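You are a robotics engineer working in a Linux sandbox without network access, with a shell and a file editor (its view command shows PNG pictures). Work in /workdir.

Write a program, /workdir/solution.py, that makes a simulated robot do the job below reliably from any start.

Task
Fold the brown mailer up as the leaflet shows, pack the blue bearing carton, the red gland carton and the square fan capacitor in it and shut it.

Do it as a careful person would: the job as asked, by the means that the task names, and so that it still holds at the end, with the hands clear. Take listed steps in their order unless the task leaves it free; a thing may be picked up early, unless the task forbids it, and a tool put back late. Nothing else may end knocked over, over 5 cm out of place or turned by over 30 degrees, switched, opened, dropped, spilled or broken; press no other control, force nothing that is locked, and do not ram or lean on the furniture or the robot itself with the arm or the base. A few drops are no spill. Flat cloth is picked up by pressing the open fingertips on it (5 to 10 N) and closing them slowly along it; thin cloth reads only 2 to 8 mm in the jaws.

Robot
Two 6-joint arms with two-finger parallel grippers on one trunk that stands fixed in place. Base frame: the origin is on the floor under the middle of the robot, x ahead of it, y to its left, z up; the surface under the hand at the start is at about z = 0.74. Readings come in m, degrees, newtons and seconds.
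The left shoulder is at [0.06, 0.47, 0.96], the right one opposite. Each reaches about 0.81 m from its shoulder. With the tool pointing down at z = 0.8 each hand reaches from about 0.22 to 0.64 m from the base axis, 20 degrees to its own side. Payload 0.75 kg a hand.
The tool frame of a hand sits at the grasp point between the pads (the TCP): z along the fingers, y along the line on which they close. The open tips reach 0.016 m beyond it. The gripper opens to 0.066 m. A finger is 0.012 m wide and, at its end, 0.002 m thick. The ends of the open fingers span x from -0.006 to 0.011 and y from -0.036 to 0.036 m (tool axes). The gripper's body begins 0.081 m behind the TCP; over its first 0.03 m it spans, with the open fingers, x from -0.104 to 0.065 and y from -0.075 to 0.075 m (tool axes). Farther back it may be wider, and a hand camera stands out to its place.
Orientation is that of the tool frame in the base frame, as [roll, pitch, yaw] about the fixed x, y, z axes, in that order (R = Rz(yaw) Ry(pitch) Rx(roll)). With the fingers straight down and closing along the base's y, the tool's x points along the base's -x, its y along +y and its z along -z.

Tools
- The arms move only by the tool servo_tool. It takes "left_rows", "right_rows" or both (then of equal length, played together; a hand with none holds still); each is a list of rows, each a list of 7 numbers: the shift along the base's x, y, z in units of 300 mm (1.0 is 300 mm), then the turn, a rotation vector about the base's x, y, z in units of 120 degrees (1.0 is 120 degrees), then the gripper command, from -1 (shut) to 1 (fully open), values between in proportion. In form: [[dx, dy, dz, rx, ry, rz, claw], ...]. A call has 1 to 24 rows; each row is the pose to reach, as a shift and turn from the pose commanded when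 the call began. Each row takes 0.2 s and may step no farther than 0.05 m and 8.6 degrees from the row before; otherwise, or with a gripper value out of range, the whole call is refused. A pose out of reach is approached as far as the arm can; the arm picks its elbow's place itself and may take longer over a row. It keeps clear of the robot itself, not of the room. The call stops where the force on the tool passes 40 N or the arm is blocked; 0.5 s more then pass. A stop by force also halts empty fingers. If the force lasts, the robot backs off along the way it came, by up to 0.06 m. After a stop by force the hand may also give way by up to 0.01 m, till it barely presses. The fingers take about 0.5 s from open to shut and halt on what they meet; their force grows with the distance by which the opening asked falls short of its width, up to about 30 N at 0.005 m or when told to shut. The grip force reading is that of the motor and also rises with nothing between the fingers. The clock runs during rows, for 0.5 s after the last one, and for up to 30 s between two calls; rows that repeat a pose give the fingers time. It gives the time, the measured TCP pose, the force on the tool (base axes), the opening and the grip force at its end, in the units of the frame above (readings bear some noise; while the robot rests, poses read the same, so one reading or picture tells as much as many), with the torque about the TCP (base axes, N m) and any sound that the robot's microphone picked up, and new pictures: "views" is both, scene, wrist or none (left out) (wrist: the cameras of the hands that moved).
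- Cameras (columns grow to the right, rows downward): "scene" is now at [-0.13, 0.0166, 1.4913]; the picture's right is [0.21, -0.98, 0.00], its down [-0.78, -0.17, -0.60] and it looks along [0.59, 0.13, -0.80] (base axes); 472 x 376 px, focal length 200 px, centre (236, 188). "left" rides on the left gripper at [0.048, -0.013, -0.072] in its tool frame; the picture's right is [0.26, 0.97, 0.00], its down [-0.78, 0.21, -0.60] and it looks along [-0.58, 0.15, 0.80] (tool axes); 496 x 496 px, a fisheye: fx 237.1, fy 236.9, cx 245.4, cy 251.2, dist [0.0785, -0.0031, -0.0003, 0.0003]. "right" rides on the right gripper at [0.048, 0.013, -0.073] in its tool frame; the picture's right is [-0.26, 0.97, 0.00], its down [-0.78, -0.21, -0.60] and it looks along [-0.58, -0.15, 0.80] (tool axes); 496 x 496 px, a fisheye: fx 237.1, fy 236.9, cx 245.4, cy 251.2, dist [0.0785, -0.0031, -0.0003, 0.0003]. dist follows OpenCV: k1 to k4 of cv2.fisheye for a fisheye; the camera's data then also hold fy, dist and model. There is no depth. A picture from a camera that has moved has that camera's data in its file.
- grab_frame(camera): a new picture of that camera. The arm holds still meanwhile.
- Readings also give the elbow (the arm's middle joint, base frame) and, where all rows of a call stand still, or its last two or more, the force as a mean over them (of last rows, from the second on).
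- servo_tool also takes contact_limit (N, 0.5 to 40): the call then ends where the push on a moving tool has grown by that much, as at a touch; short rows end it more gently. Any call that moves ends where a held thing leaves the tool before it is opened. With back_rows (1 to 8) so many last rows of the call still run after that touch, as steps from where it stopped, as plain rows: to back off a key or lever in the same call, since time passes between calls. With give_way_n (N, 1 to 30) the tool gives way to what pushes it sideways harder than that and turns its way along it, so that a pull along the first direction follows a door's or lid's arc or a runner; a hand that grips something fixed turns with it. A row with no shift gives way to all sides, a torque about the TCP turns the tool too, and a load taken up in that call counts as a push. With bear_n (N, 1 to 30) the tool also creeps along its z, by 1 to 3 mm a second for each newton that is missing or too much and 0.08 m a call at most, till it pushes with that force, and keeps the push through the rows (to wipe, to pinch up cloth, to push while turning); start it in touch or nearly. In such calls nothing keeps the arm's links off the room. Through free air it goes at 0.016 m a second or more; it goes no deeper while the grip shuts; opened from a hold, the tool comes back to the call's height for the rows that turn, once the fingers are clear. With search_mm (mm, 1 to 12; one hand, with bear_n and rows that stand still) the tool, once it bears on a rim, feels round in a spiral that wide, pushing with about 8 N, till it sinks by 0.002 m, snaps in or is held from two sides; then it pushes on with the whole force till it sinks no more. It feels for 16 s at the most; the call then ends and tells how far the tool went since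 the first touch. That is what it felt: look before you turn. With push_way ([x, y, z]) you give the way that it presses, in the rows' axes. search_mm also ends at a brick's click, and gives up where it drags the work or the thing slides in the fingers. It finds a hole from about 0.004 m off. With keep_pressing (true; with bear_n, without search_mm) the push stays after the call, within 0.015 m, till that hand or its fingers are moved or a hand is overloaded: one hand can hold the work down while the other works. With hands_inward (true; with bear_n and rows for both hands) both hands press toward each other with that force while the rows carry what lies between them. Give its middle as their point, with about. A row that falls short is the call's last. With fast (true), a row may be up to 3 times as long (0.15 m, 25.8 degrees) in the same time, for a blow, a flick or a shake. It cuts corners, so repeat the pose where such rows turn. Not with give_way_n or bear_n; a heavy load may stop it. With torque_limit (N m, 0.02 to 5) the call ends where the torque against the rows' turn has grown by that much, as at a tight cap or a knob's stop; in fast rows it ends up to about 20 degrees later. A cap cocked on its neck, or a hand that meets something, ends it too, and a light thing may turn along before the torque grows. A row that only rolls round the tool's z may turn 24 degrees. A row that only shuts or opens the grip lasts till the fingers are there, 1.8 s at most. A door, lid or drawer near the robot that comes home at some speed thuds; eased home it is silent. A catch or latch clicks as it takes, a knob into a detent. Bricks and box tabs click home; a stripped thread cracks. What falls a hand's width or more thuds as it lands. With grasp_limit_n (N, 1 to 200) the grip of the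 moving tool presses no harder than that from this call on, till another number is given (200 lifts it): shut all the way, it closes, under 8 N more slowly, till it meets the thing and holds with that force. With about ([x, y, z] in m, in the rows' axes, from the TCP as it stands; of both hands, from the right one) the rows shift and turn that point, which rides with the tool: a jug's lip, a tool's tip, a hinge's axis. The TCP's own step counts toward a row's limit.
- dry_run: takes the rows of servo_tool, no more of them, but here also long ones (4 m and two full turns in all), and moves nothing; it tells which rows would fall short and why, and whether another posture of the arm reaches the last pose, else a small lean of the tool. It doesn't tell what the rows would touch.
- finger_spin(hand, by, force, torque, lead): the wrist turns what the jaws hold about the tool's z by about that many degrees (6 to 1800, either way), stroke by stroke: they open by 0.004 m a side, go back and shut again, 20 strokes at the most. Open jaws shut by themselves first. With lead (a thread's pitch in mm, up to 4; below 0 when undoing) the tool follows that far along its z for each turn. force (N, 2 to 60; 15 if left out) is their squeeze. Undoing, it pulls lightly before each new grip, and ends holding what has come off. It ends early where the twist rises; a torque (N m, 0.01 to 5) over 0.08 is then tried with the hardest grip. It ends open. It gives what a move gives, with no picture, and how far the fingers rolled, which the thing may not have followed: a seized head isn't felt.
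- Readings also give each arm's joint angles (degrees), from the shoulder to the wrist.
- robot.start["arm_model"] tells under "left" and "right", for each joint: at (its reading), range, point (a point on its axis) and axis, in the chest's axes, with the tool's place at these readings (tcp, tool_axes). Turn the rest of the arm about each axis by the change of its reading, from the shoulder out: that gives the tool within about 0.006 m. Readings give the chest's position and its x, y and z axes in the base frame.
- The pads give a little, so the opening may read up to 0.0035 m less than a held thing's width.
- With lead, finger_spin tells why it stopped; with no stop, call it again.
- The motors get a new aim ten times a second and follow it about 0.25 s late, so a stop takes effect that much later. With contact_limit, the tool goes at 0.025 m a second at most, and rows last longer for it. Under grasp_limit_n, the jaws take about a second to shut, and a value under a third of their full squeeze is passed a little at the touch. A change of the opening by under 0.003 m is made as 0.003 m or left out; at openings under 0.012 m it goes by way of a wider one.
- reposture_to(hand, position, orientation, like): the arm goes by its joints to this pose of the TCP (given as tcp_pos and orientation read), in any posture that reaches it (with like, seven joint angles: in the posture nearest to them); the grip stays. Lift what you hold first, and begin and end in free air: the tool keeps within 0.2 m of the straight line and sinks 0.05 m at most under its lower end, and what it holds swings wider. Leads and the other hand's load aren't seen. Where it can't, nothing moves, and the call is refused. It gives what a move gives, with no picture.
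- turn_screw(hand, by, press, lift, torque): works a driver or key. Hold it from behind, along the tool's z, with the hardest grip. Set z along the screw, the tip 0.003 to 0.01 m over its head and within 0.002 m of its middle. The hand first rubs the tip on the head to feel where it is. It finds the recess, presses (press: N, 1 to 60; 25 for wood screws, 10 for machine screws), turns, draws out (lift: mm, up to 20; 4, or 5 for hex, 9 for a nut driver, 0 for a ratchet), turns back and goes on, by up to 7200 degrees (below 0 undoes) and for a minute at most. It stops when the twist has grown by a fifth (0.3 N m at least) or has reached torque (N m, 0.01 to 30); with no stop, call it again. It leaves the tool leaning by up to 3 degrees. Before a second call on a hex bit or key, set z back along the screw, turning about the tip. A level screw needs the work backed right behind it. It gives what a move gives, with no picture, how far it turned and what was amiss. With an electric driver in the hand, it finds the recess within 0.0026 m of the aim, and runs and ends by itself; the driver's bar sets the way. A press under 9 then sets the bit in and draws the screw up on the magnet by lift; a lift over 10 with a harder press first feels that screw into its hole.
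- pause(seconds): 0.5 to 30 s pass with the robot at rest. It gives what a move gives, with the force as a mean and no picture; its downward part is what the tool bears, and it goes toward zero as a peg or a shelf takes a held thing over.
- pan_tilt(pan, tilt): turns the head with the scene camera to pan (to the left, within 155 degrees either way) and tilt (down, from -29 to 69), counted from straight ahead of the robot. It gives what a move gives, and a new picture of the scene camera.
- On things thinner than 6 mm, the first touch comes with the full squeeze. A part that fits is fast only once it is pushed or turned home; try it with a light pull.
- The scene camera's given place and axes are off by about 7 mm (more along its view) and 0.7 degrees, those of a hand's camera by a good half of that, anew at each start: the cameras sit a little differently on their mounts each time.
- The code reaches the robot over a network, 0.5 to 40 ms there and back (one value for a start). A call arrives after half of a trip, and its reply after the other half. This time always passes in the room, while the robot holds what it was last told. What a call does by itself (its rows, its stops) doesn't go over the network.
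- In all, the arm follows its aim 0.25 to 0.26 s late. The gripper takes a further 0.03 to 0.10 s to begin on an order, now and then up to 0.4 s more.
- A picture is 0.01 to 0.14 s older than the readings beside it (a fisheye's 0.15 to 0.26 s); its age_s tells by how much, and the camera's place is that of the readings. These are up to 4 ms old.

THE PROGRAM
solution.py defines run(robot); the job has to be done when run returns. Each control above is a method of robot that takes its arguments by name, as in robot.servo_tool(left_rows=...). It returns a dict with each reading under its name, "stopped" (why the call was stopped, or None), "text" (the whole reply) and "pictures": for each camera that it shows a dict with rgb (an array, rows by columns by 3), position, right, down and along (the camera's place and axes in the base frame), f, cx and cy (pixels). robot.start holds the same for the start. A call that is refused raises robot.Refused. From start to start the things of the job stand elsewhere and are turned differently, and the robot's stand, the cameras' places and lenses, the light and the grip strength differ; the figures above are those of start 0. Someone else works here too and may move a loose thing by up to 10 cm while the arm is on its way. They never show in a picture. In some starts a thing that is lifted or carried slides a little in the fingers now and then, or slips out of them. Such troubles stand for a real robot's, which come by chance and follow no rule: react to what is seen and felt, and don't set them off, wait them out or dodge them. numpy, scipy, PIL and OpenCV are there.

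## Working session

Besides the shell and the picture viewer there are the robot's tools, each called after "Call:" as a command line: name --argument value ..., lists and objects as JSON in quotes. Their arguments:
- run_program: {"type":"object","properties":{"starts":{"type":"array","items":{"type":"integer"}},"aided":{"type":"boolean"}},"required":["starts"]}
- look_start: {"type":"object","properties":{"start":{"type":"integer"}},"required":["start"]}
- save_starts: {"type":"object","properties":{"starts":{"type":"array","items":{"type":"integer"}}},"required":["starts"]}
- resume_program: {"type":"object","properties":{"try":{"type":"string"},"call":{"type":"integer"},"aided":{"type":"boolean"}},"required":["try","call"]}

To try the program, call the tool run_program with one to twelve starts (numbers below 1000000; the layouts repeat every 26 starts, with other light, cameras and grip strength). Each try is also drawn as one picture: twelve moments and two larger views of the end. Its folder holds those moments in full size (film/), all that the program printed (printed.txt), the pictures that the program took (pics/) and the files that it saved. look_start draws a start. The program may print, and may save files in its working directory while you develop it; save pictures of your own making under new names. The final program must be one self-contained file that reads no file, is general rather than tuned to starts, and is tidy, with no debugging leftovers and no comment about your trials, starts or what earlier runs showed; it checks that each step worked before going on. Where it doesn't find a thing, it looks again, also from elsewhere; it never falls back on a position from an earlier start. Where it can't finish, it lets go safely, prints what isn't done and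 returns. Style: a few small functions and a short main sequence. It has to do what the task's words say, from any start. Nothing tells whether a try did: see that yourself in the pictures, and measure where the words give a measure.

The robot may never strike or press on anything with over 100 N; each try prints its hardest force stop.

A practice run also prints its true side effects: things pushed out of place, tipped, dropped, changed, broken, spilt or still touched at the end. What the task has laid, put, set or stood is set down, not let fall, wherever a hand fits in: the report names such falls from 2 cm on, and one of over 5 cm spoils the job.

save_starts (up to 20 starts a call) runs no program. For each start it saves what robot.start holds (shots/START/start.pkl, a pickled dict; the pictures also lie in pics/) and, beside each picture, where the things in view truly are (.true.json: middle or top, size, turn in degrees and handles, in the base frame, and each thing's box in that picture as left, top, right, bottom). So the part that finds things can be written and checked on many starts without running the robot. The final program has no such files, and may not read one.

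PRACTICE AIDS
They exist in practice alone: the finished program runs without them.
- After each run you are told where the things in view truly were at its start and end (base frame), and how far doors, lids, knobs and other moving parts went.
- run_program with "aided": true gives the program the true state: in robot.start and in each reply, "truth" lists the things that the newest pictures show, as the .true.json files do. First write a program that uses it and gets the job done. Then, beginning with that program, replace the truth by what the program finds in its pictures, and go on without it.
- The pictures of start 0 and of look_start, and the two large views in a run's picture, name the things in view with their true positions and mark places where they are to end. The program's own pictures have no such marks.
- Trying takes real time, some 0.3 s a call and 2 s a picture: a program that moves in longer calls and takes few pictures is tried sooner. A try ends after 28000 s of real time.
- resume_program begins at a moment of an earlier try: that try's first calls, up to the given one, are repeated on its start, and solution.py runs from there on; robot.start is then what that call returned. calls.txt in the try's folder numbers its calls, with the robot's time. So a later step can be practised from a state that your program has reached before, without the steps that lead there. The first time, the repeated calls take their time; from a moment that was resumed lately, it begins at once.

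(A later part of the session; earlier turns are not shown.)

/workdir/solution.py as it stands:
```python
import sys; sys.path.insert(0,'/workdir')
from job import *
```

View /workdir/v/a.png

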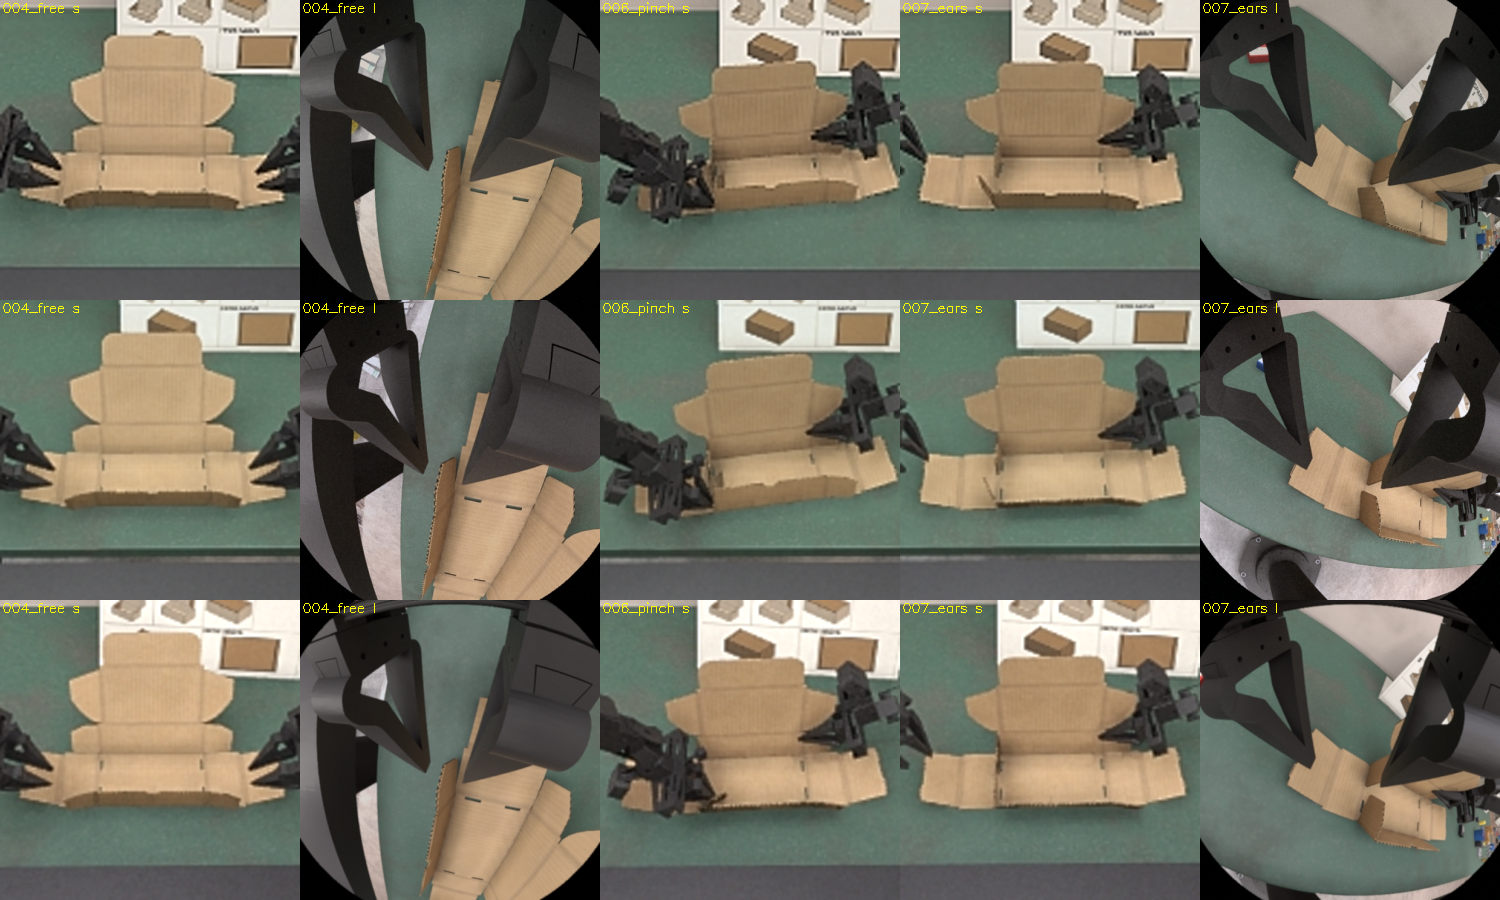

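```bash
cd /workdir && wc -l lib.py job.py dev.py fake.py && cat lib.py
```

```text
  611 lib.py
  685 job.py
   66 dev.py
   99 fake.py
 1461 total
import re

import cv2
import numpy as np
from scipy.optimize import least_squares
from scipy.spatial.transform import Rotation

def say(*a): print(*[round(float(x),1) if isinstance(x,(float,np.floating)) else x for x in a])
inv = np.linalg.inv
norm = np.linalg.norm
HANDS = ('left', 'right')
SIDE = {'left': 1, 'right': -1}
TABLE = 740.0
CARD = 3.0
TABLE_COLOUR = (97, 119, 105)

# ---------------------------------------------------------------- rigid motions (mm, degrees)

def turn(vector):
    return cv2.Rodrigues(np.radians(np.asarray(vector, float)))[0]

def turn_of(R):
    return Rotation.from_matrix(R[:3, :3]).as_rotvec(degrees=True)

def pose(R=np.eye(3), p=(0, 0, 0)):
    T = np.eye(4)
    T[:3, :3], T[:3, 3] = R, p
    return T

def nudge(x):
    return pose(turn(x[:3]), x[3:])

def about(point, vector):
    R = turn(vector)
    return pose(R, point - R @ point)

def apply(T, points):
    return np.asarray(points, float) @ T[:3, :3].T + T[:3, 3]

def unit(v):
    v = np.asarray(v, float)
    return v / (norm(v, axis=-1, keepdims=True) + 1e-12)

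def planar(x, y, yaw):
    return pose(turn([0, 0, yaw]), [x, y, TABLE])

def yaw_of(T):
    return np.degrees(np.arctan2(T[1, 0], T[0, 0]))

def apart(A, B):
    return norm((A - B)[:3, 3]) + norm(turn_of(A @ inv(B))) * 1.5

def blend(A, B, s, point=np.zeros(3)):
    R = turn(turn_of(B[:3, :3] @ A[:3, :3].T) * s) @ A[:3, :3]
    return pose(R, (1 - s) * apply(A, point) + s * apply(B, point) - R @ point)

# ---------------------------------------------------------------- cameras

def project(pic, P):
    if 'dist' not in pic:
        return P[..., :2] / np.maximum(P[..., 2:], 1) * pic['f'] + [pic['cx'], pic['cy']]
    r = np.hypot(P[..., 0], P[..., 1]) + 1e-9
    t = np.arctan2(r, P[..., 2])
    bent = t * np.polyval([*pic['dist'][::-1], 1], t * t)
    return P[..., :2] * (bent / r)[..., None] * [pic['f'], pic['fy']] + [pic['cx'], pic['cy']]

def stated_camera(pic):
    R = Rotation.from_matrix(np.array([pic['right'], pic['down'], pic['along']]).T).as_matrix()
    return pose(R, np.array(pic['position']) * 1000)

def sample(image, px, outside=0):
    px = px.astype(np.float32)
    return cv2.remap(image, px[..., 0], px[..., 1], cv2.INTER_LINEAR, borderValue=outside)

def edge_normals(pic, T, P, tangent, outward):
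    at = project(pic, apply(T, P))
    n = unit(project(pic, apply(T, P + tangent)) - at)[:, ::-1] * [1, -1]
    return at, n * np.sign(((project(pic, apply(T, P + outward)) - at) * n).sum(1))[:, None]

def find_steps(image, at, n, reach, gate=None):
    """Where the image falls most steeply along each normal: the places and the heights of the steps."""
    o = np.arange(-reach - 1.5, reach + 1.51, .25)
    line = at[:, None] + o[:, None] * n[:, None]
    s = sample(image, line)
    fall = s[:, :-8] - s[:, 8:]
    if gate is not None:
        fall = fall * gate(line[:, :-8], line[:, 8:])
    i, k = fall[:, 2:-2].argmax(1) + 2, np.arange(len(at))
    a, b, c = fall[k, i - 2], fall[k, i], fall[k, i + 2]
    off = o[i + 4] + np.clip(.25 * (a - c) / (a - 2 * b + c - 1e-6), -.5, .5)
    return at + off[:, None] * n, np.where(abs(off) < reach - .1, b, 0)

# ---------------------------------------------------------------- the mailer

def both_v(half):
    return half + [(u, -v) for u, v in half[::-1]]

def both_u(half):
    return half + [(-u, v) for u, v in half[::-1]]

def blank():
    """Each panel: parent, a point of its crease, the crease's axis, outline (u to the lid, v to the left)."""
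    ear = [(59.5, 95), (59.5, 143), (64, 147.3), (101.5, 147.3), (115.5, 123), (118, 95)]
    wing = [(122.5, 87), (123.5, 97), (128, 107), (139.5, 120), (153, 131), (169, 141), (204, 141), (223, 87)]
    panels = {
        'base': (None, None, None, both_v([(56.5, 98.2), (-56.5, 98.2)])),
        'back': ('base', (56.5, 0), (0, -1), both_v([(56.5, 95), (119.5, 95)])),
        'front': ('base', (-56.5, 0), (0, 1), both_v([(-56.5, 95), (-119.5, 95), (-119.5, 10), (-112.5, 7)])),
        'lid': ('back', (119.5, 0), (0, -1), both_v([(119.5, 87.3), (229.5, 87.3)])),
        'tuck': ('lid', (229.5, 0), (0, -1), both_v([(229.5, 82.7), (268, 82.8), (277, 79.8), (283.3, 73), (286.3, 62)]))}
    for hand, s in SIDE.items():
        for name, parent, v, outline in (
                ('back ear', 'back', 95, ear), ('front ear', 'front', 95, [(-u, v) for u, v in ear]),
                ('wing', 'lid', 87, wing), ('outer', 'base', 98.2, both_u([(58, 98.2), (58, 161.3)])),
                ('top', hand + ' outer', 161.3, both_u([(54.2, 161.3), (54, 168.2)])),
                ('inner', hand + ' top', 168.2, both_u([(54, 168.2), (50.7, 229.7)]))):
            panels[hand + ' ' + name] = (parent, (0, s * v), (s, 0), [(u, s * v) for u, v in outline])
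    return panels

PANELS = blank()
OUTLINES = {name: np.array(p[3], np.float32) for name, p in PANELS.items()}

def panel_frames(angles):
    frames = {'base': np.eye(4)}
    for name, (parent, point, axis, _) in list(PANELS.items())[1:]:
        frames[name] = frames[parent] @ about(np.r_[point, CARD / 2], np.r_[axis, 0] * angles.get(name, 0))
    return frames

def within(outline, p):
    return cv2.pointPolygonTest(outline, (float(p[0]), float(p[1])), False) >= 0

def rim(name, step=4):
    """Points along a panel's outline with their outward normals."""
    q, out = OUTLINES[name], []
    for a, b in zip(q, np.roll(q, -1, 0)):
        n, count = unit([b[1] - a[1], a[0] - b[0]]), int(norm(b - a) / step)
        n *= -1 if within(q, (a + b) / 2 + n * .3) else 1
        out += [[*(a + (b - a) * (k + .5) / count), CARD, *n, 0] for k in range(count)]
    return np.array(out)

FLAT_RIM = np.array([r for name in PANELS for r in rim(name)
                     if not any(within(q, r[:2] + r[3:5] * d) for q in OUTLINES.values() for d in (1, 3, 6))])

def balanced(rgb):
    """The picture with its warmth and brightness set by the table's top."""
    r, g, b = np.log(cv2.GaussianBlur(rgb.astype(np.float32), (0, 0), 2) + 4).transpose(2, 0, 1)
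    top = (g - (r + b) / 2 > .07) & (g - r > .04) & (g > 4)
    gain = np.log(TABLE_COLOUR / np.median(rgb[top], 0)) if top.sum() > 500 else np.zeros(3)
    return (rgb * np.exp([gain[0], (gain[0] + gain[2]) / 2, gain[2]])).astype(np.float32)

def colours(rgb):
    """How much each pixel looks like the green top, like card, white, blue, red or black: each from 0 to 1."""
    r, g, b = np.log(cv2.GaussianBlur(rgb, (0, 0), .8) + 4).transpose(2, 0, 1)
    over = lambda value, least, span=.08: np.clip((value - least) / span, 0, 1)
    out = {'blue': over(b - np.maximum(g, r), .12), 'red': over(r - g, .3) * over(b - g, -.22), 'white': over(np.minimum(r, b), 4.9, .2)}
    out['card'] = over(r - b, .2) * (1 - out['red']) * (r > g)
    out['green'] = over(g - r, .04) * (1 - out['blue'])
    out['white'] *= (1 - out['card']) * (1 - out['green'])
    tint, top = g - (r + b) / 2, out['green'] > .5
    out['grey'] = over(np.median(np.r_[tint[top], .15]) - tint, .075, .05) * (1 - out['card']) * (1 - out['red']) * (1 - out['blue'])
    out['black'] = out['grey'] * over(np.median(np.r_[g[top], 4.7]) - g, .15, .15)
    return out

def card_shade(rgb):
    """+1 where a picture shows card, -1 where it shows the green top or anything pale, 0 where it can't tell."""
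    seen = colours(rgb)
    return seen['card'] - seen['green'] - seen['white']

def top_view(pic, camera, centre, size, step, z=TABLE + CARD):
    X, Y = np.meshgrid(*(middle + np.arange(-half, half + step / 2, step) for middle, half in zip(centre, np.broadcast_to(size, 2))), indexing='ij')
    P = np.stack([X, Y, np.full_like(X, z)], -1)
    return sample(pic['rgb'].astype(np.float32), project(pic, apply(inv(camera), P)), TABLE_COLOUR), P

def search(view, faces, shade, centre, size, yaws, step, rim=20, barred=lambda P: 0):
    """Where on the table a body's shadow, cast from the camera, best covers the pixels that `shade` rates high; and how well."""
    eye = view[1][:3, 3]
    cast = lambda P: (eye + (P - eye) * (eye[2] - TABLE) / (eye[2] - P[:, 2:]))[:, :2] - centre
    shadows = {yaw: [cast(apply(planar(*centre, yaw), face)) / step for face in faces] for yaw in yaws}
    half = int(max(abs(q).max() for shadow in shadows.values() for q in shadow) + 2 * rim / step)
    rgb, P = top_view(*view, centre, (half + np.floor_divide(size, step)) * step, step, TABLE)
    rating, best = shade(rgb).astype(np.float32), (None, -np.inf)
    for yaw, shadow in shadows.items():
        shape = np.zeros((2 * half + 1,) * 2, np.float32)
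        for q in shadow:
            cv2.fillPoly(shape, [np.round((q[:, ::-1] + half) * 16).astype(np.int32)], 1, shift=4)
        shape -= cv2.GaussianBlur(shape, (0, 0), rim / step)
        score = cv2.matchTemplate(rating, shape, cv2.TM_CCORR) / abs(shape).sum() - barred(P[half:-half, half:-half])
        i, j = np.unravel_index(score.argmax(), score.shape)
        if score[i, j] > best[1]:
            best = planar(*P[i + half, j + half, :2], yaw), float(score[i, j])
    return best

def search_mailer(view, angles, centre, size, yaws):
    frames = panel_frames(angles)
    return search(view, [apply(frames[name], np.c_[q, np.full(len(q), CARD)]) for name, q in OUTLINES.items()], card_shade, centre, size, yaws, 4)

ITEMS = {'square fan capacitor': ('black', 47, 30, 17), 'blue bearing carton': ('blue', 46, 46, 16), 'red gland carton': ('red', 42, 42, 18)}

def search_item(view, name, centre, size, step, **options):
    colour, length, width, height = ITEMS[name]
    def shade(rgb):
        seen = colours(rgb)
        near = lambda mask: cv2.dilate(cv2.blur(mask, (int(4 / step),) * 2), np.ones((int(40 / step) | 1,) * 2))
        if step == 1:
            seen['black'] = seen['grey'] * (1 - seen['white'])
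        own = (seen['grey'] + seen['red'] + seen['blue']) * near(seen[colour])
        if colour == 'black':
            own *= 1 - near(seen['red'] + seen['blue'])
        return own - (1 - own) * (1 - .7 * seen['white'])
    foot = np.array([[1, 1, 0], [-1, 1, 0], [-1, -1, 0], [1, -1, 0]]) * [length / 2, width / 2, 0]
    top = foot + [0, 0, height]
    faces = [top] + [np.array([foot[k - 1], foot[k], top[k], top[k - 1]]) for k in range(4)]
    return search(view, faces, shade, centre, size, np.arange(0, 90 if length == width else 180, 2.5 * step), step, 8, **options)

def free_depth(view):
    """How far back the table is free in the middle, up to the leaflet's foot."""
    rgb, P = top_view(*view, (700, 0), (160, 240), 4, TABLE)
    white = cv2.morphologyEx((colours(rgb)['white'] > .5).astype(np.uint8), cv2.MORPH_OPEN, np.ones((2, 15)))
    return P[(white > 0) & (abs(P[..., 1]) < 150), 0].min(initial=850)

def fit_flat(pic, T, reaches=(12, 6, 3, 2), spread=(4, 20)):
    """The flat blank in the camera's frame, from a guess T; with the fit's information matrix and its points."""
    rgb, guess = pic['rgb'].astype(np.float32), T
    red = cv2.GaussianBlur(rgb[..., 0] - .5 * rgb[..., 1], (0, 0), .6)
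    lit = cv2.erode((cv2.GaussianBlur(rgb.max(2), (0, 0), 1) > 66).astype(np.float32), np.ones((3, 3)))
    N = FLAT_RIM[:, 3:]
    for reach in reaches:
        P = FLAT_RIM[:, :3].copy()
        P[((inv(T)[:3, 3] - P) * N).sum(1) > 0, 2] = 0
        at, n = edge_normals(pic, T, P, np.cross(N, [0, 0, 1]), N)
        seen, height = find_steps(red, at, n, reach)
        ok = (height > 12) & (sample(lit, (seen + n * 3)[None])[0] > .9)
        def misfit(x):
            U = nudge(x) @ T
            off = U @ inv(guess)
            return np.r_[((project(pic, apply(U, P[ok])) - seen[ok]) * n[ok]).sum(1),
                         turn_of(off) / spread[0] * .3, off[:3, 3] / spread[1] * .3]
        fit = least_squares(misfit, np.zeros(6), loss='cauchy', f_scale=max(.4, reach / 5), diff_step=None)
        T = nudge(fit.x) @ T
    return T, fit.jac.T @ fit.jac, int((abs(fit.fun[:-6]) < .6).sum())

RIMS = {name: rim(name, 3) for name in PANELS}

def cover(pic, T, frames):
    """The pixels that the mailer covers, with its base at T in the camera's frame."""
    mask = np.zeros(pic['rgb'].shape[:2], np.float32)
    for name, points in RIMS.items():
        for z in (0, CARD):
            P = apply(T @ frames[name], points[:, :3] * [1, 1, z / CARD])
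            P = P[P[:, 2] > .2 * norm(P, axis=1)]
            if len(P) > 2:
                cv2.fillPoly(mask, [np.round(project(pic, P) * 16).astype(np.int32)], 1, shift=4)
    return mask

def outline_matches(pic, T, frames, reach):
    """Points of each panel on the mailer's outline, and where the picture shows that outline."""
    rgb, mask, out = pic['rgb'].astype(np.float32), cover(pic, T, frames), {}
    red = cv2.GaussianBlur(rgb[..., 0] - .5 * rgb[..., 1], (0, 0), .6)
    lit = cv2.erode((cv2.GaussianBlur(rgb.max(2), (0, 0), 1) > 60).astype(np.float32), np.ones((3, 3)))
    for name, points in RIMS.items():
        U, P, N = T @ frames[name], points[:, :3].copy(), points[:, 3:]
        eye = inv(U)[:3, 3]
        P[(((eye - P) * N).sum(1) > 0) == (eye[2] > 0), 2] = 0
        at, n = edge_normals(pic, U, P, np.cross(N, [0, 0, 1]), N)
        seen, height = find_steps(red, at, n, reach)
        free = sample(mask, at[:, None] + n[:, None] * np.array([2, 3.5, 5])[:, None]).max(1) == 0
        ok = free & (height > 12) & (sample(lit, (seen + n * 3)[None])[0] > .9) & (apply(U, P)[:, 2] > 10)
        out[name] = P[ok], seen[ok], n[ok]
    return out

def fit_mailer(views, box, angles, free, reaches=(12, 6, 3, 2), doubt=10):
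    """The mailer's place on the table and the angles of the creases named in `free`, from its outline in the views."""
    def state(x):
        return box @ nudge([0, 0, x[2], x[0], x[1], 0]), {**angles, **{name: angles.get(name, 0) + a for name, a in zip(free, x[3:])}}
    def bases(x):
        return [nudge(np.r_[slip, 0, 0, 0]) @ inv(camera) @ state(x)[0] for (_, camera), slip in zip(views, x[3 + len(free):].reshape(-1, 3))]
    def misfit(x):
        frames = panel_frames(state(x)[1])
        return np.concatenate([((project(pic, apply(T @ frames[name], P)) - seen) * n).sum(1) for (pic, _), T, found in zip(views, bases(x), matches)
                               for name, (P, seen, n) in found.items() if len(P)] + [np.zeros(0)])
    spread = np.r_[doubt, doubt, doubt / 2, np.full(len(free), 15), np.full(3 * len(views), .04)]
    x = np.zeros(len(spread))
    for reach in reaches:
        matches = [outline_matches(pic, T, panel_frames(state(x)[1]), reach) for (pic, _), T in zip(views, bases(x))]
        scale = max(.5, reach / 4)
        x = least_squares(lambda x: np.r_[np.arctan(misfit(x) / scale) * scale, x / spread * .5], x, x_scale=spread, max_nfev=8).x
    return *state(x), int((abs(misfit(x)) < 1).sum())

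def search_angle(views, box, angles, name, choices):
    """The angle of one crease at which the mailer best covers the card that the views show."""
    shades = [card_shade(pic['rgb'].astype(np.float32)) for pic, _ in views]
< truncated lines 298-355 >
...:
        weights = np.array([3, 3, 3, 1, 1, 1])
        for _ in range(25):
            T, J = self.forward(q, True)
            e, J = np.r_[turn_of(X[:3, :3] @ T[:3, :3].T), X[:3, 3] - T[:3, 3]] * weights, J * weights[:, None]
            if abs(e).max() < .01:
                break
            step = np.linalg.solve(J.T @ J + .01 * np.eye(6), J.T @ e)
            q = q + step * min(1, 15 / abs(step).max())
            q[:5] = np.clip(q[:5], *self.limits[:5].T)
        return np.r_[q[:5], np.clip(q[5], *self.limits[5] + [spare, -spare])]

    def solve(self, X):
        """Joint angles for a pose with the wrist as it is now and its roll within range, and whether they reach the pose with ease."""
        q = self.q + self.offsets
        for s in (.5, 1):
            q = self.inverse(blend(self.pose, X, s), q, -720)
        q[5] = (q[5] + 180) % 360 - 180
        spare = np.minimum(q - self.limits[:, 0], self.limits[:, 1] - q)
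        return q, norm((self.forward(q) - X)[:3, 3]) < .5 and (spare > [5, 5, 20, 5, 5, 15]).all() and abs(q[4]) > 12

    def read(self, reply):
        R = Rotation.from_euler('xyz', reply[self.name + '_orientation'], degrees=True).as_matrix()
        self.reading = pose(R, np.array(reply[self.name + '_tcp_pos']) * 1000)
        self.q = self.inverse(self.reading, np.array(reply[self.name + '_joint angles'])[JOINTS])
        self.width = reply[self.name + '_width'] * 1000

    @property
    def pose(self):
        return self.forward(self.q + self.offsets)

    @property
    def target(self):
        return self.forward(self.aim + self.offsets)

    def fit_mount(self, shots):
        """Find how the camera sits on the hand from the fingers' outline in its pictures."""
        x = np.zeros(6)
        for reach in (16, 8, 4, 2):
            found = []
            for pic, width in shots:
                green = cv2.GaussianBlur(pic['rgb'][..., 1].astype(np.float32), (0, 0), .6)
                P, tangent, outward = finger_edges(width)
                at, n = edge_normals(pic, inv(self.mount @ nudge(x)), P, tangent, outward)
                seen, height = find_steps(-green, at, n, reach, lambda a, b: sample(green, a) < 85)
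                found.append((pic, P[height > 15], seen[height > 15], n[height > 15]))
            def misfit(x):
                T = inv(self.mount @ nudge(x))
                return np.concatenate([((project(pic, apply(T, P)) - seen) * n).sum(1) for pic, P, seen, n in found] + [x / [1, 1, 1, 6, 6, 12]])
            x = least_squares(misfit, x, loss='cauchy', f_scale=max(.4, reach / 5)).x
        self.mount = self.mount @ nudge(x)
        return x

def tool(at, along, across, point=TIP):
    """The hand's pose with its `point` at `at`, the fingers pointing `along` and closing `across`."""
    z = unit(along)
    y = unit(across - z * (z @ across))
    R = np.array([np.cross(y, z), y, z]).T
    return pose(R, at - R @ point)

def hand_at(at, yaw, lean=0, roll=0, point=TIP):
    """Fingers down, leaning by `lean` toward the heading `yaw`, and rolled about themselves."""
    R = turn([0, 0, yaw]) @ turn([0, -lean, 0]) @ np.diag([-1., 1, -1]) @ turn([0, 0, roll])
    return pose(R, at - R @ point)

class Cell:
    squeeze, carrying, clicks = 200, False, 0

    def __init__(self, robot):
        self.robot, self.reply = robot, robot.start
        self.arms = {name: Arm(name, robot.start) for name in HANDS}
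        self.box, self.scene_fix, self.angles, self.items = None, np.eye(4), {}, {}

    def take(self, reply):
        self.reply = reply
        self.clicks += ''.join(re.findall('heard:.*', reply['text'])).count('click')
        for arm in self.arms.values():
            arm.read(reply)

    def jump(self, name, X, flip=False):
        """Go to a pose by the joints, if asked with the wrist turned over."""
        arm = self.arms[name]
        q = arm.inverse(X, arm.q + arm.offsets)
        if flip:
            q = np.r_[q[:3], q[3] % 360 - 180, -q[4], q[5] % 360 - 180]
        arm.aim = arm.inverse(X, q) - arm.offsets
        arm.command = arm.forward(arm.aim + arm.bias)
        self.take(self.robot.reposture_to(hand=name, position=list(arm.command[:3, 3] / 1000),
                  orientation=list(Rotation.from_matrix(arm.command[:3, :3]).as_euler('xyz', degrees=True)), like=list(np.insert(arm.aim, 2, 0))))

    def move(self, speed=150, hold=2, **paths):
        """Lead the fingertips through poses; a pose may come paired with the opening to reach there."""
        paths = {name: [p if isinstance(p, tuple) else (p, None) for p in (path if isinstance(path, list) else [path])] for name, path in paths.items()}
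        last = {name: (self.arms[name].target, self.arms[name].grip) for name in paths}
        steps = {name: [] for name in paths}
        for k in range(max(map(len, paths.values()))):
            legs = {}
            for name, path in paths.items():
                X, grip = path[min(k, len(path) - 1)]
                legs[name] = last[name], (last[name][0] if X is None else X, last[name][1] if grip is None else grip)
                last[name] = legs[name][1]
            count = int(max(max(norm(apply(A, TIP) - apply(B, TIP)) / speed / .2, norm(turn_of(B @ inv(A))) / 5.5, abs(g - h) / 25) for (A, g), (B, h) in legs.values()) + .999) or 1
            for name, ((A, g), (B, h)) in legs.items():
                steps[name] += [(blend(A, B, s, TIP), g + s * (h - g)) for s in np.arange(1, count + 1) / count]
        return self.play({name: self.commands(self.arms[name], s, hold) for name, s in steps.items()})

    def commands(self, arm, steps, hold):
        """Poses to command so that the joints, which trail by their friction, pass through the steps."""
        out = []
        for X, grip in steps + steps[-1:] * hold:
            q = arm.inverse(X, arm.aim + arm.offsets, 8) - arm.offsets
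            arm.trail = np.clip(arm.trail + (q - arm.aim) * 10, -1, 1)
            arm.aim, arm.grip = q, grip
            arm.borne = arm.borne + np.clip(arm.load - arm.borne, -3, 3)
            T, J = arm.forward(q, True)
            strain = (J[:3].T @ np.cross(T[:3, :3] @ arm.contact, arm.borne) + np.degrees(J[3:]).T @ arm.borne) / 1000 / STIFFNESS
            out.append((arm.forward(q + arm.trail * DEAD_BAND + arm.bias + strain), grip))
        return out

    def subdivide(self, commands):
        out = {name: [(self.arms[name].command, None)] for name in commands}
        for row in zip(*commands.values()):
            legs = [(poses, poses[-1][0], X, grip) for poses, (X, grip) in zip(out.values(), row)]
            count = int(max(max(norm((B - A)[:3, 3]) / 48, norm(turn_of(B @ inv(A))) / 8.3) for _, A, B, _ in legs)) + 1
            for poses, A, B, grip in legs:
                poses += [(blend(A, B, (k + 1) / count), grip) for k in range(count)]
        return {name: poses[1:] for name, poses in out.items()}

    def play(self, commands):
        """Send the commands as rows; False if they were cut short."""
        for _ in range(40):
            commands, rows = self.subdivide(commands), {}
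            for name, todo in commands.items():
                last = self.arms[name].command
                rows[name + '_rows'] = [[*(X[:3, 3] - last[:3, 3]) / 300, *turn_of(X @ inv(last)) / 120, float(np.clip(grip / OPEN * 2 - 1, -1, 1))] for X, grip in todo[:24]]
            self.take(self.robot.servo_tool(**rows, grasp_limit_n=self.squeeze))
            stopped, short = self.reply['stopped'], 'out of reach' in self.reply['text']
            let_go = re.search(r'row (\d+).*held thing left', self.reply['text'])
            for name, todo in commands.items():
                arm = self.arms[name]
                arm.command = arm.reading if stopped else arm.forward(arm.q + arm.bias + arm.trail * DEAD_BAND) if short else todo[:24][-1][0]
            if (stopped or short) and (self.carrying or not let_go):
                for name in commands:
                    self.arms[name].aim = self.arms[name].q
                return False
            commands = {name: todo[int(let_go[1]) - 1 if let_go else 24:] for name, todo in commands.items()}
            if not any(commands.values()):
                return True
        return False

    def swing(self, name, X, grip=None):
        """Go straight to a pose, turning the hand the way round that the wrist allows."""
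        arm = self.arms[name]
        start, q = arm.target, arm.solve(X)[0]
        path = [(arm.forward(q * s + (1 - s) * (arm.aim + arm.offsets))[:3, :3], apply(blend(start, X, s, TIP), TIP)) for s in (.25, .5, .75)]
        return self.go(**{name: [(pose(R, p - R @ TIP), grip) for R, p in path] + [X]})

    def go(self, speed=150, within=1.5, **paths):
        """Move through free air, and make up for what the soft joints fall short."""
        done = self.move(speed, **paths)
        goals = {name: self.arms[name].target for name in paths}
        for _ in range(3):
            for name in goals if done else ():
                arm = self.arms[name]
                arm.bias = np.clip(arm.bias + np.clip(arm.aim - arm.q, -1, 1) * .8 * (abs(arm.trail) > .9), -3, 3)
            goals = {name: X for name, X in goals.items() if norm(apply(X, TIP) - apply(self.arms[name].pose, TIP)) > within}
            if not done or not goals:
                break
            for name in goals:
                self.arms[name].aim = self.arms[name].q
            done = self.move(**goals)
        return done

    def push(self, name, path, speed=40, most=10, within=1.5):
        """Lead a hand through poses and openings against a light spring, aiming beyond each by what it falls short."""
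        extra = np.zeros(3)
        for X, grip in path:
            for _ in range(3):
                self.move(speed, **{name: (pose(p=extra) @ X, grip)})
                short = apply(X, TIP) - apply(self.arms[name].pose, TIP)
                extra = np.clip(extra + short * .8, -most, most)
                if norm(short) < within:
                    break
            say('push', short, extra)

    def view(self, name):
        """A new picture, with its camera's pose."""
        pic = self.robot.grab_frame(camera=name)['pictures'][name]
        camera = stated_camera(pic) @ self.scene_fix if name == 'scene' else self.arms[name].pose @ self.arms[name].mount
        return {**pic, 'rgb': balanced(pic['rgb'])}, camera

    def bare_view(self, name):
        """A new view with the hands painted over in the table's colour."""
        pic, camera = self.view(name)
        if name != 'scene':
            cv2.circle(pic['rgb'], (int(pic['cx']), int(pic['cy'])), 330, TABLE_COLOUR, 140)
            pic['rgb'][-70:] = TABLE_COLOUR
        for arm in self.arms.values():
            fingers = [(np.linspace(*ends, 9).reshape(-1, 3) + [0, arm.width / 2, 0]) * [1, s, 1] for s in (1, -1) for ends in (FINGER[:2], FINGER[2:])]
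            for part in fingers + [np.vstack([BODY, BODY - [0, 0, 60]])] * (arm.name != name):
                P = apply(inv(camera) @ arm.pose, part)
                P = P[P[:, 2] > .1 * norm(P, axis=1)]
                if len(P):
                    hull = cv2.convexHull(project(pic, P).astype(np.int32))
                    cv2.polylines(cv2.fillConvexPoly(pic['rgb'], hull, TABLE_COLOUR), [hull], True, TABLE_COLOUR, 10)
        return pic, camera

    def look(self, hands=(), free=(), search={}):
        """Bring the mailer's place, and the creases named, up to date; tells how far the mailer was from where it was thought to be."""
        before, scene, views = self.box, self.view('scene'), [self.view(name) for name in hands]
        (_, here), (there, elsewhere) = (search_mailer(scene, self.angles, self.box[:2, 3], size, yaw_of(self.box) + yaws)
                                         for size, yaws in ((12, np.arange(-3, 4, 3)), (140, np.arange(-32, 33, 4))))
        box = fit_mailer([scene], there if elsewhere > here + .04 else self.box, self.angles, free, (4, 3, 2))[0]
        if apart(box, self.box) > 5:
            self.box = box
        for name, choices in search.items():
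            self.angles[name] = search_angle(views + [scene], self.box, self.angles, name, choices)
        if hands:
            self.box, self.angles, self.count = fit_mailer(views, self.box, self.angles, [*free, *search])
        return apart(before, self.box)

    def survey(self):
        """Look at the flat blank from several stations and fit the joints' zero errors to what is seen."""
        middle, sightings = np.array([np.clip(self.box[0, 3], 320, 360), self.box[1, 3] / 3, TABLE]), []
        for k, (at, yaw, lean, roll) in enumerate(STATIONS):
            self.go(within=30, **{name: (hand_at(middle + np.multiply(at, [1, s, 1]), s * yaw, lean, s * roll), OPEN) for name, s in SIDE.items()})
            for name, arm in self.arms.items():
                pic, camera = self.view(name)
                if k == 0:
                    arm.fit_mount([(pic, arm.width)])
                    camera = arm.pose @ arm.mount
                guess, _ = search_mailer((pic, camera), {}, self.box[:2, 3], 60, yaw_of(self.box) + np.arange(-10, 11, 2))
                T, information, count = fit_flat(pic, inv(camera) @ guess)
                if count > 60:
                    sightings.append((name, arm.q, T, information))
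        return self.adjust(sightings)

    def align_scene(self):
        """Fit the scene camera's mounting to the flat blank, whose place the hands have measured."""
        pic, camera = self.view('scene')
        T = fit_flat(pic, inv(camera) @ self.box, (9, 5, 3, 2), (1.5, 4))[0]
        self.scene_fix = self.scene_fix @ inv(camera) @ self.box @ inv(T)

    def adjust(self, sightings):
        """Fit the joints' zero errors and the blank's place to the sightings, leaving out those that don't agree."""
        x = np.r_[self.arms['left'].offsets, self.arms['right'].offsets, self.box[:2, 3], yaw_of(self.box)]
        slack = np.diag(np.square([.12, .12, .12, .6, .6, .6]))
        def misfit(x):
            out = [x[:12] / np.tile([1, 1, 1, 2, 2, 4], 2)]
            for name, q, T, information in sightings:
                arm = self.arms[name]
                off = inv(arm.forward(q + (x[:6] if name == 'left' else x[6:12])) @ arm.mount) @ planar(*x[12:]) @ inv(T)
                out.append(np.linalg.cholesky(inv(inv(information) * .3 + slack)).T @ np.r_[turn_of(off), off[:3, 3]])
            return np.concatenate(out)
        while all(sum(sighting[0] == name for sighting in sightings) >= 4 for name in HANDS):
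            fit = least_squares(misfit, x, loss='soft_l1', f_scale=2)
            x, errors = fit.x, norm(fit.fun[12:].reshape(-1, 6), axis=1)
            say('adjust', x, errors)
            if errors.max() < 5:
                self.arms['left'].offsets, self.arms['right'].offsets, self.box = x[:6], x[6:12], planar(*x[12:])
                return True
            del sightings[errors.argmax()]
        return False
```

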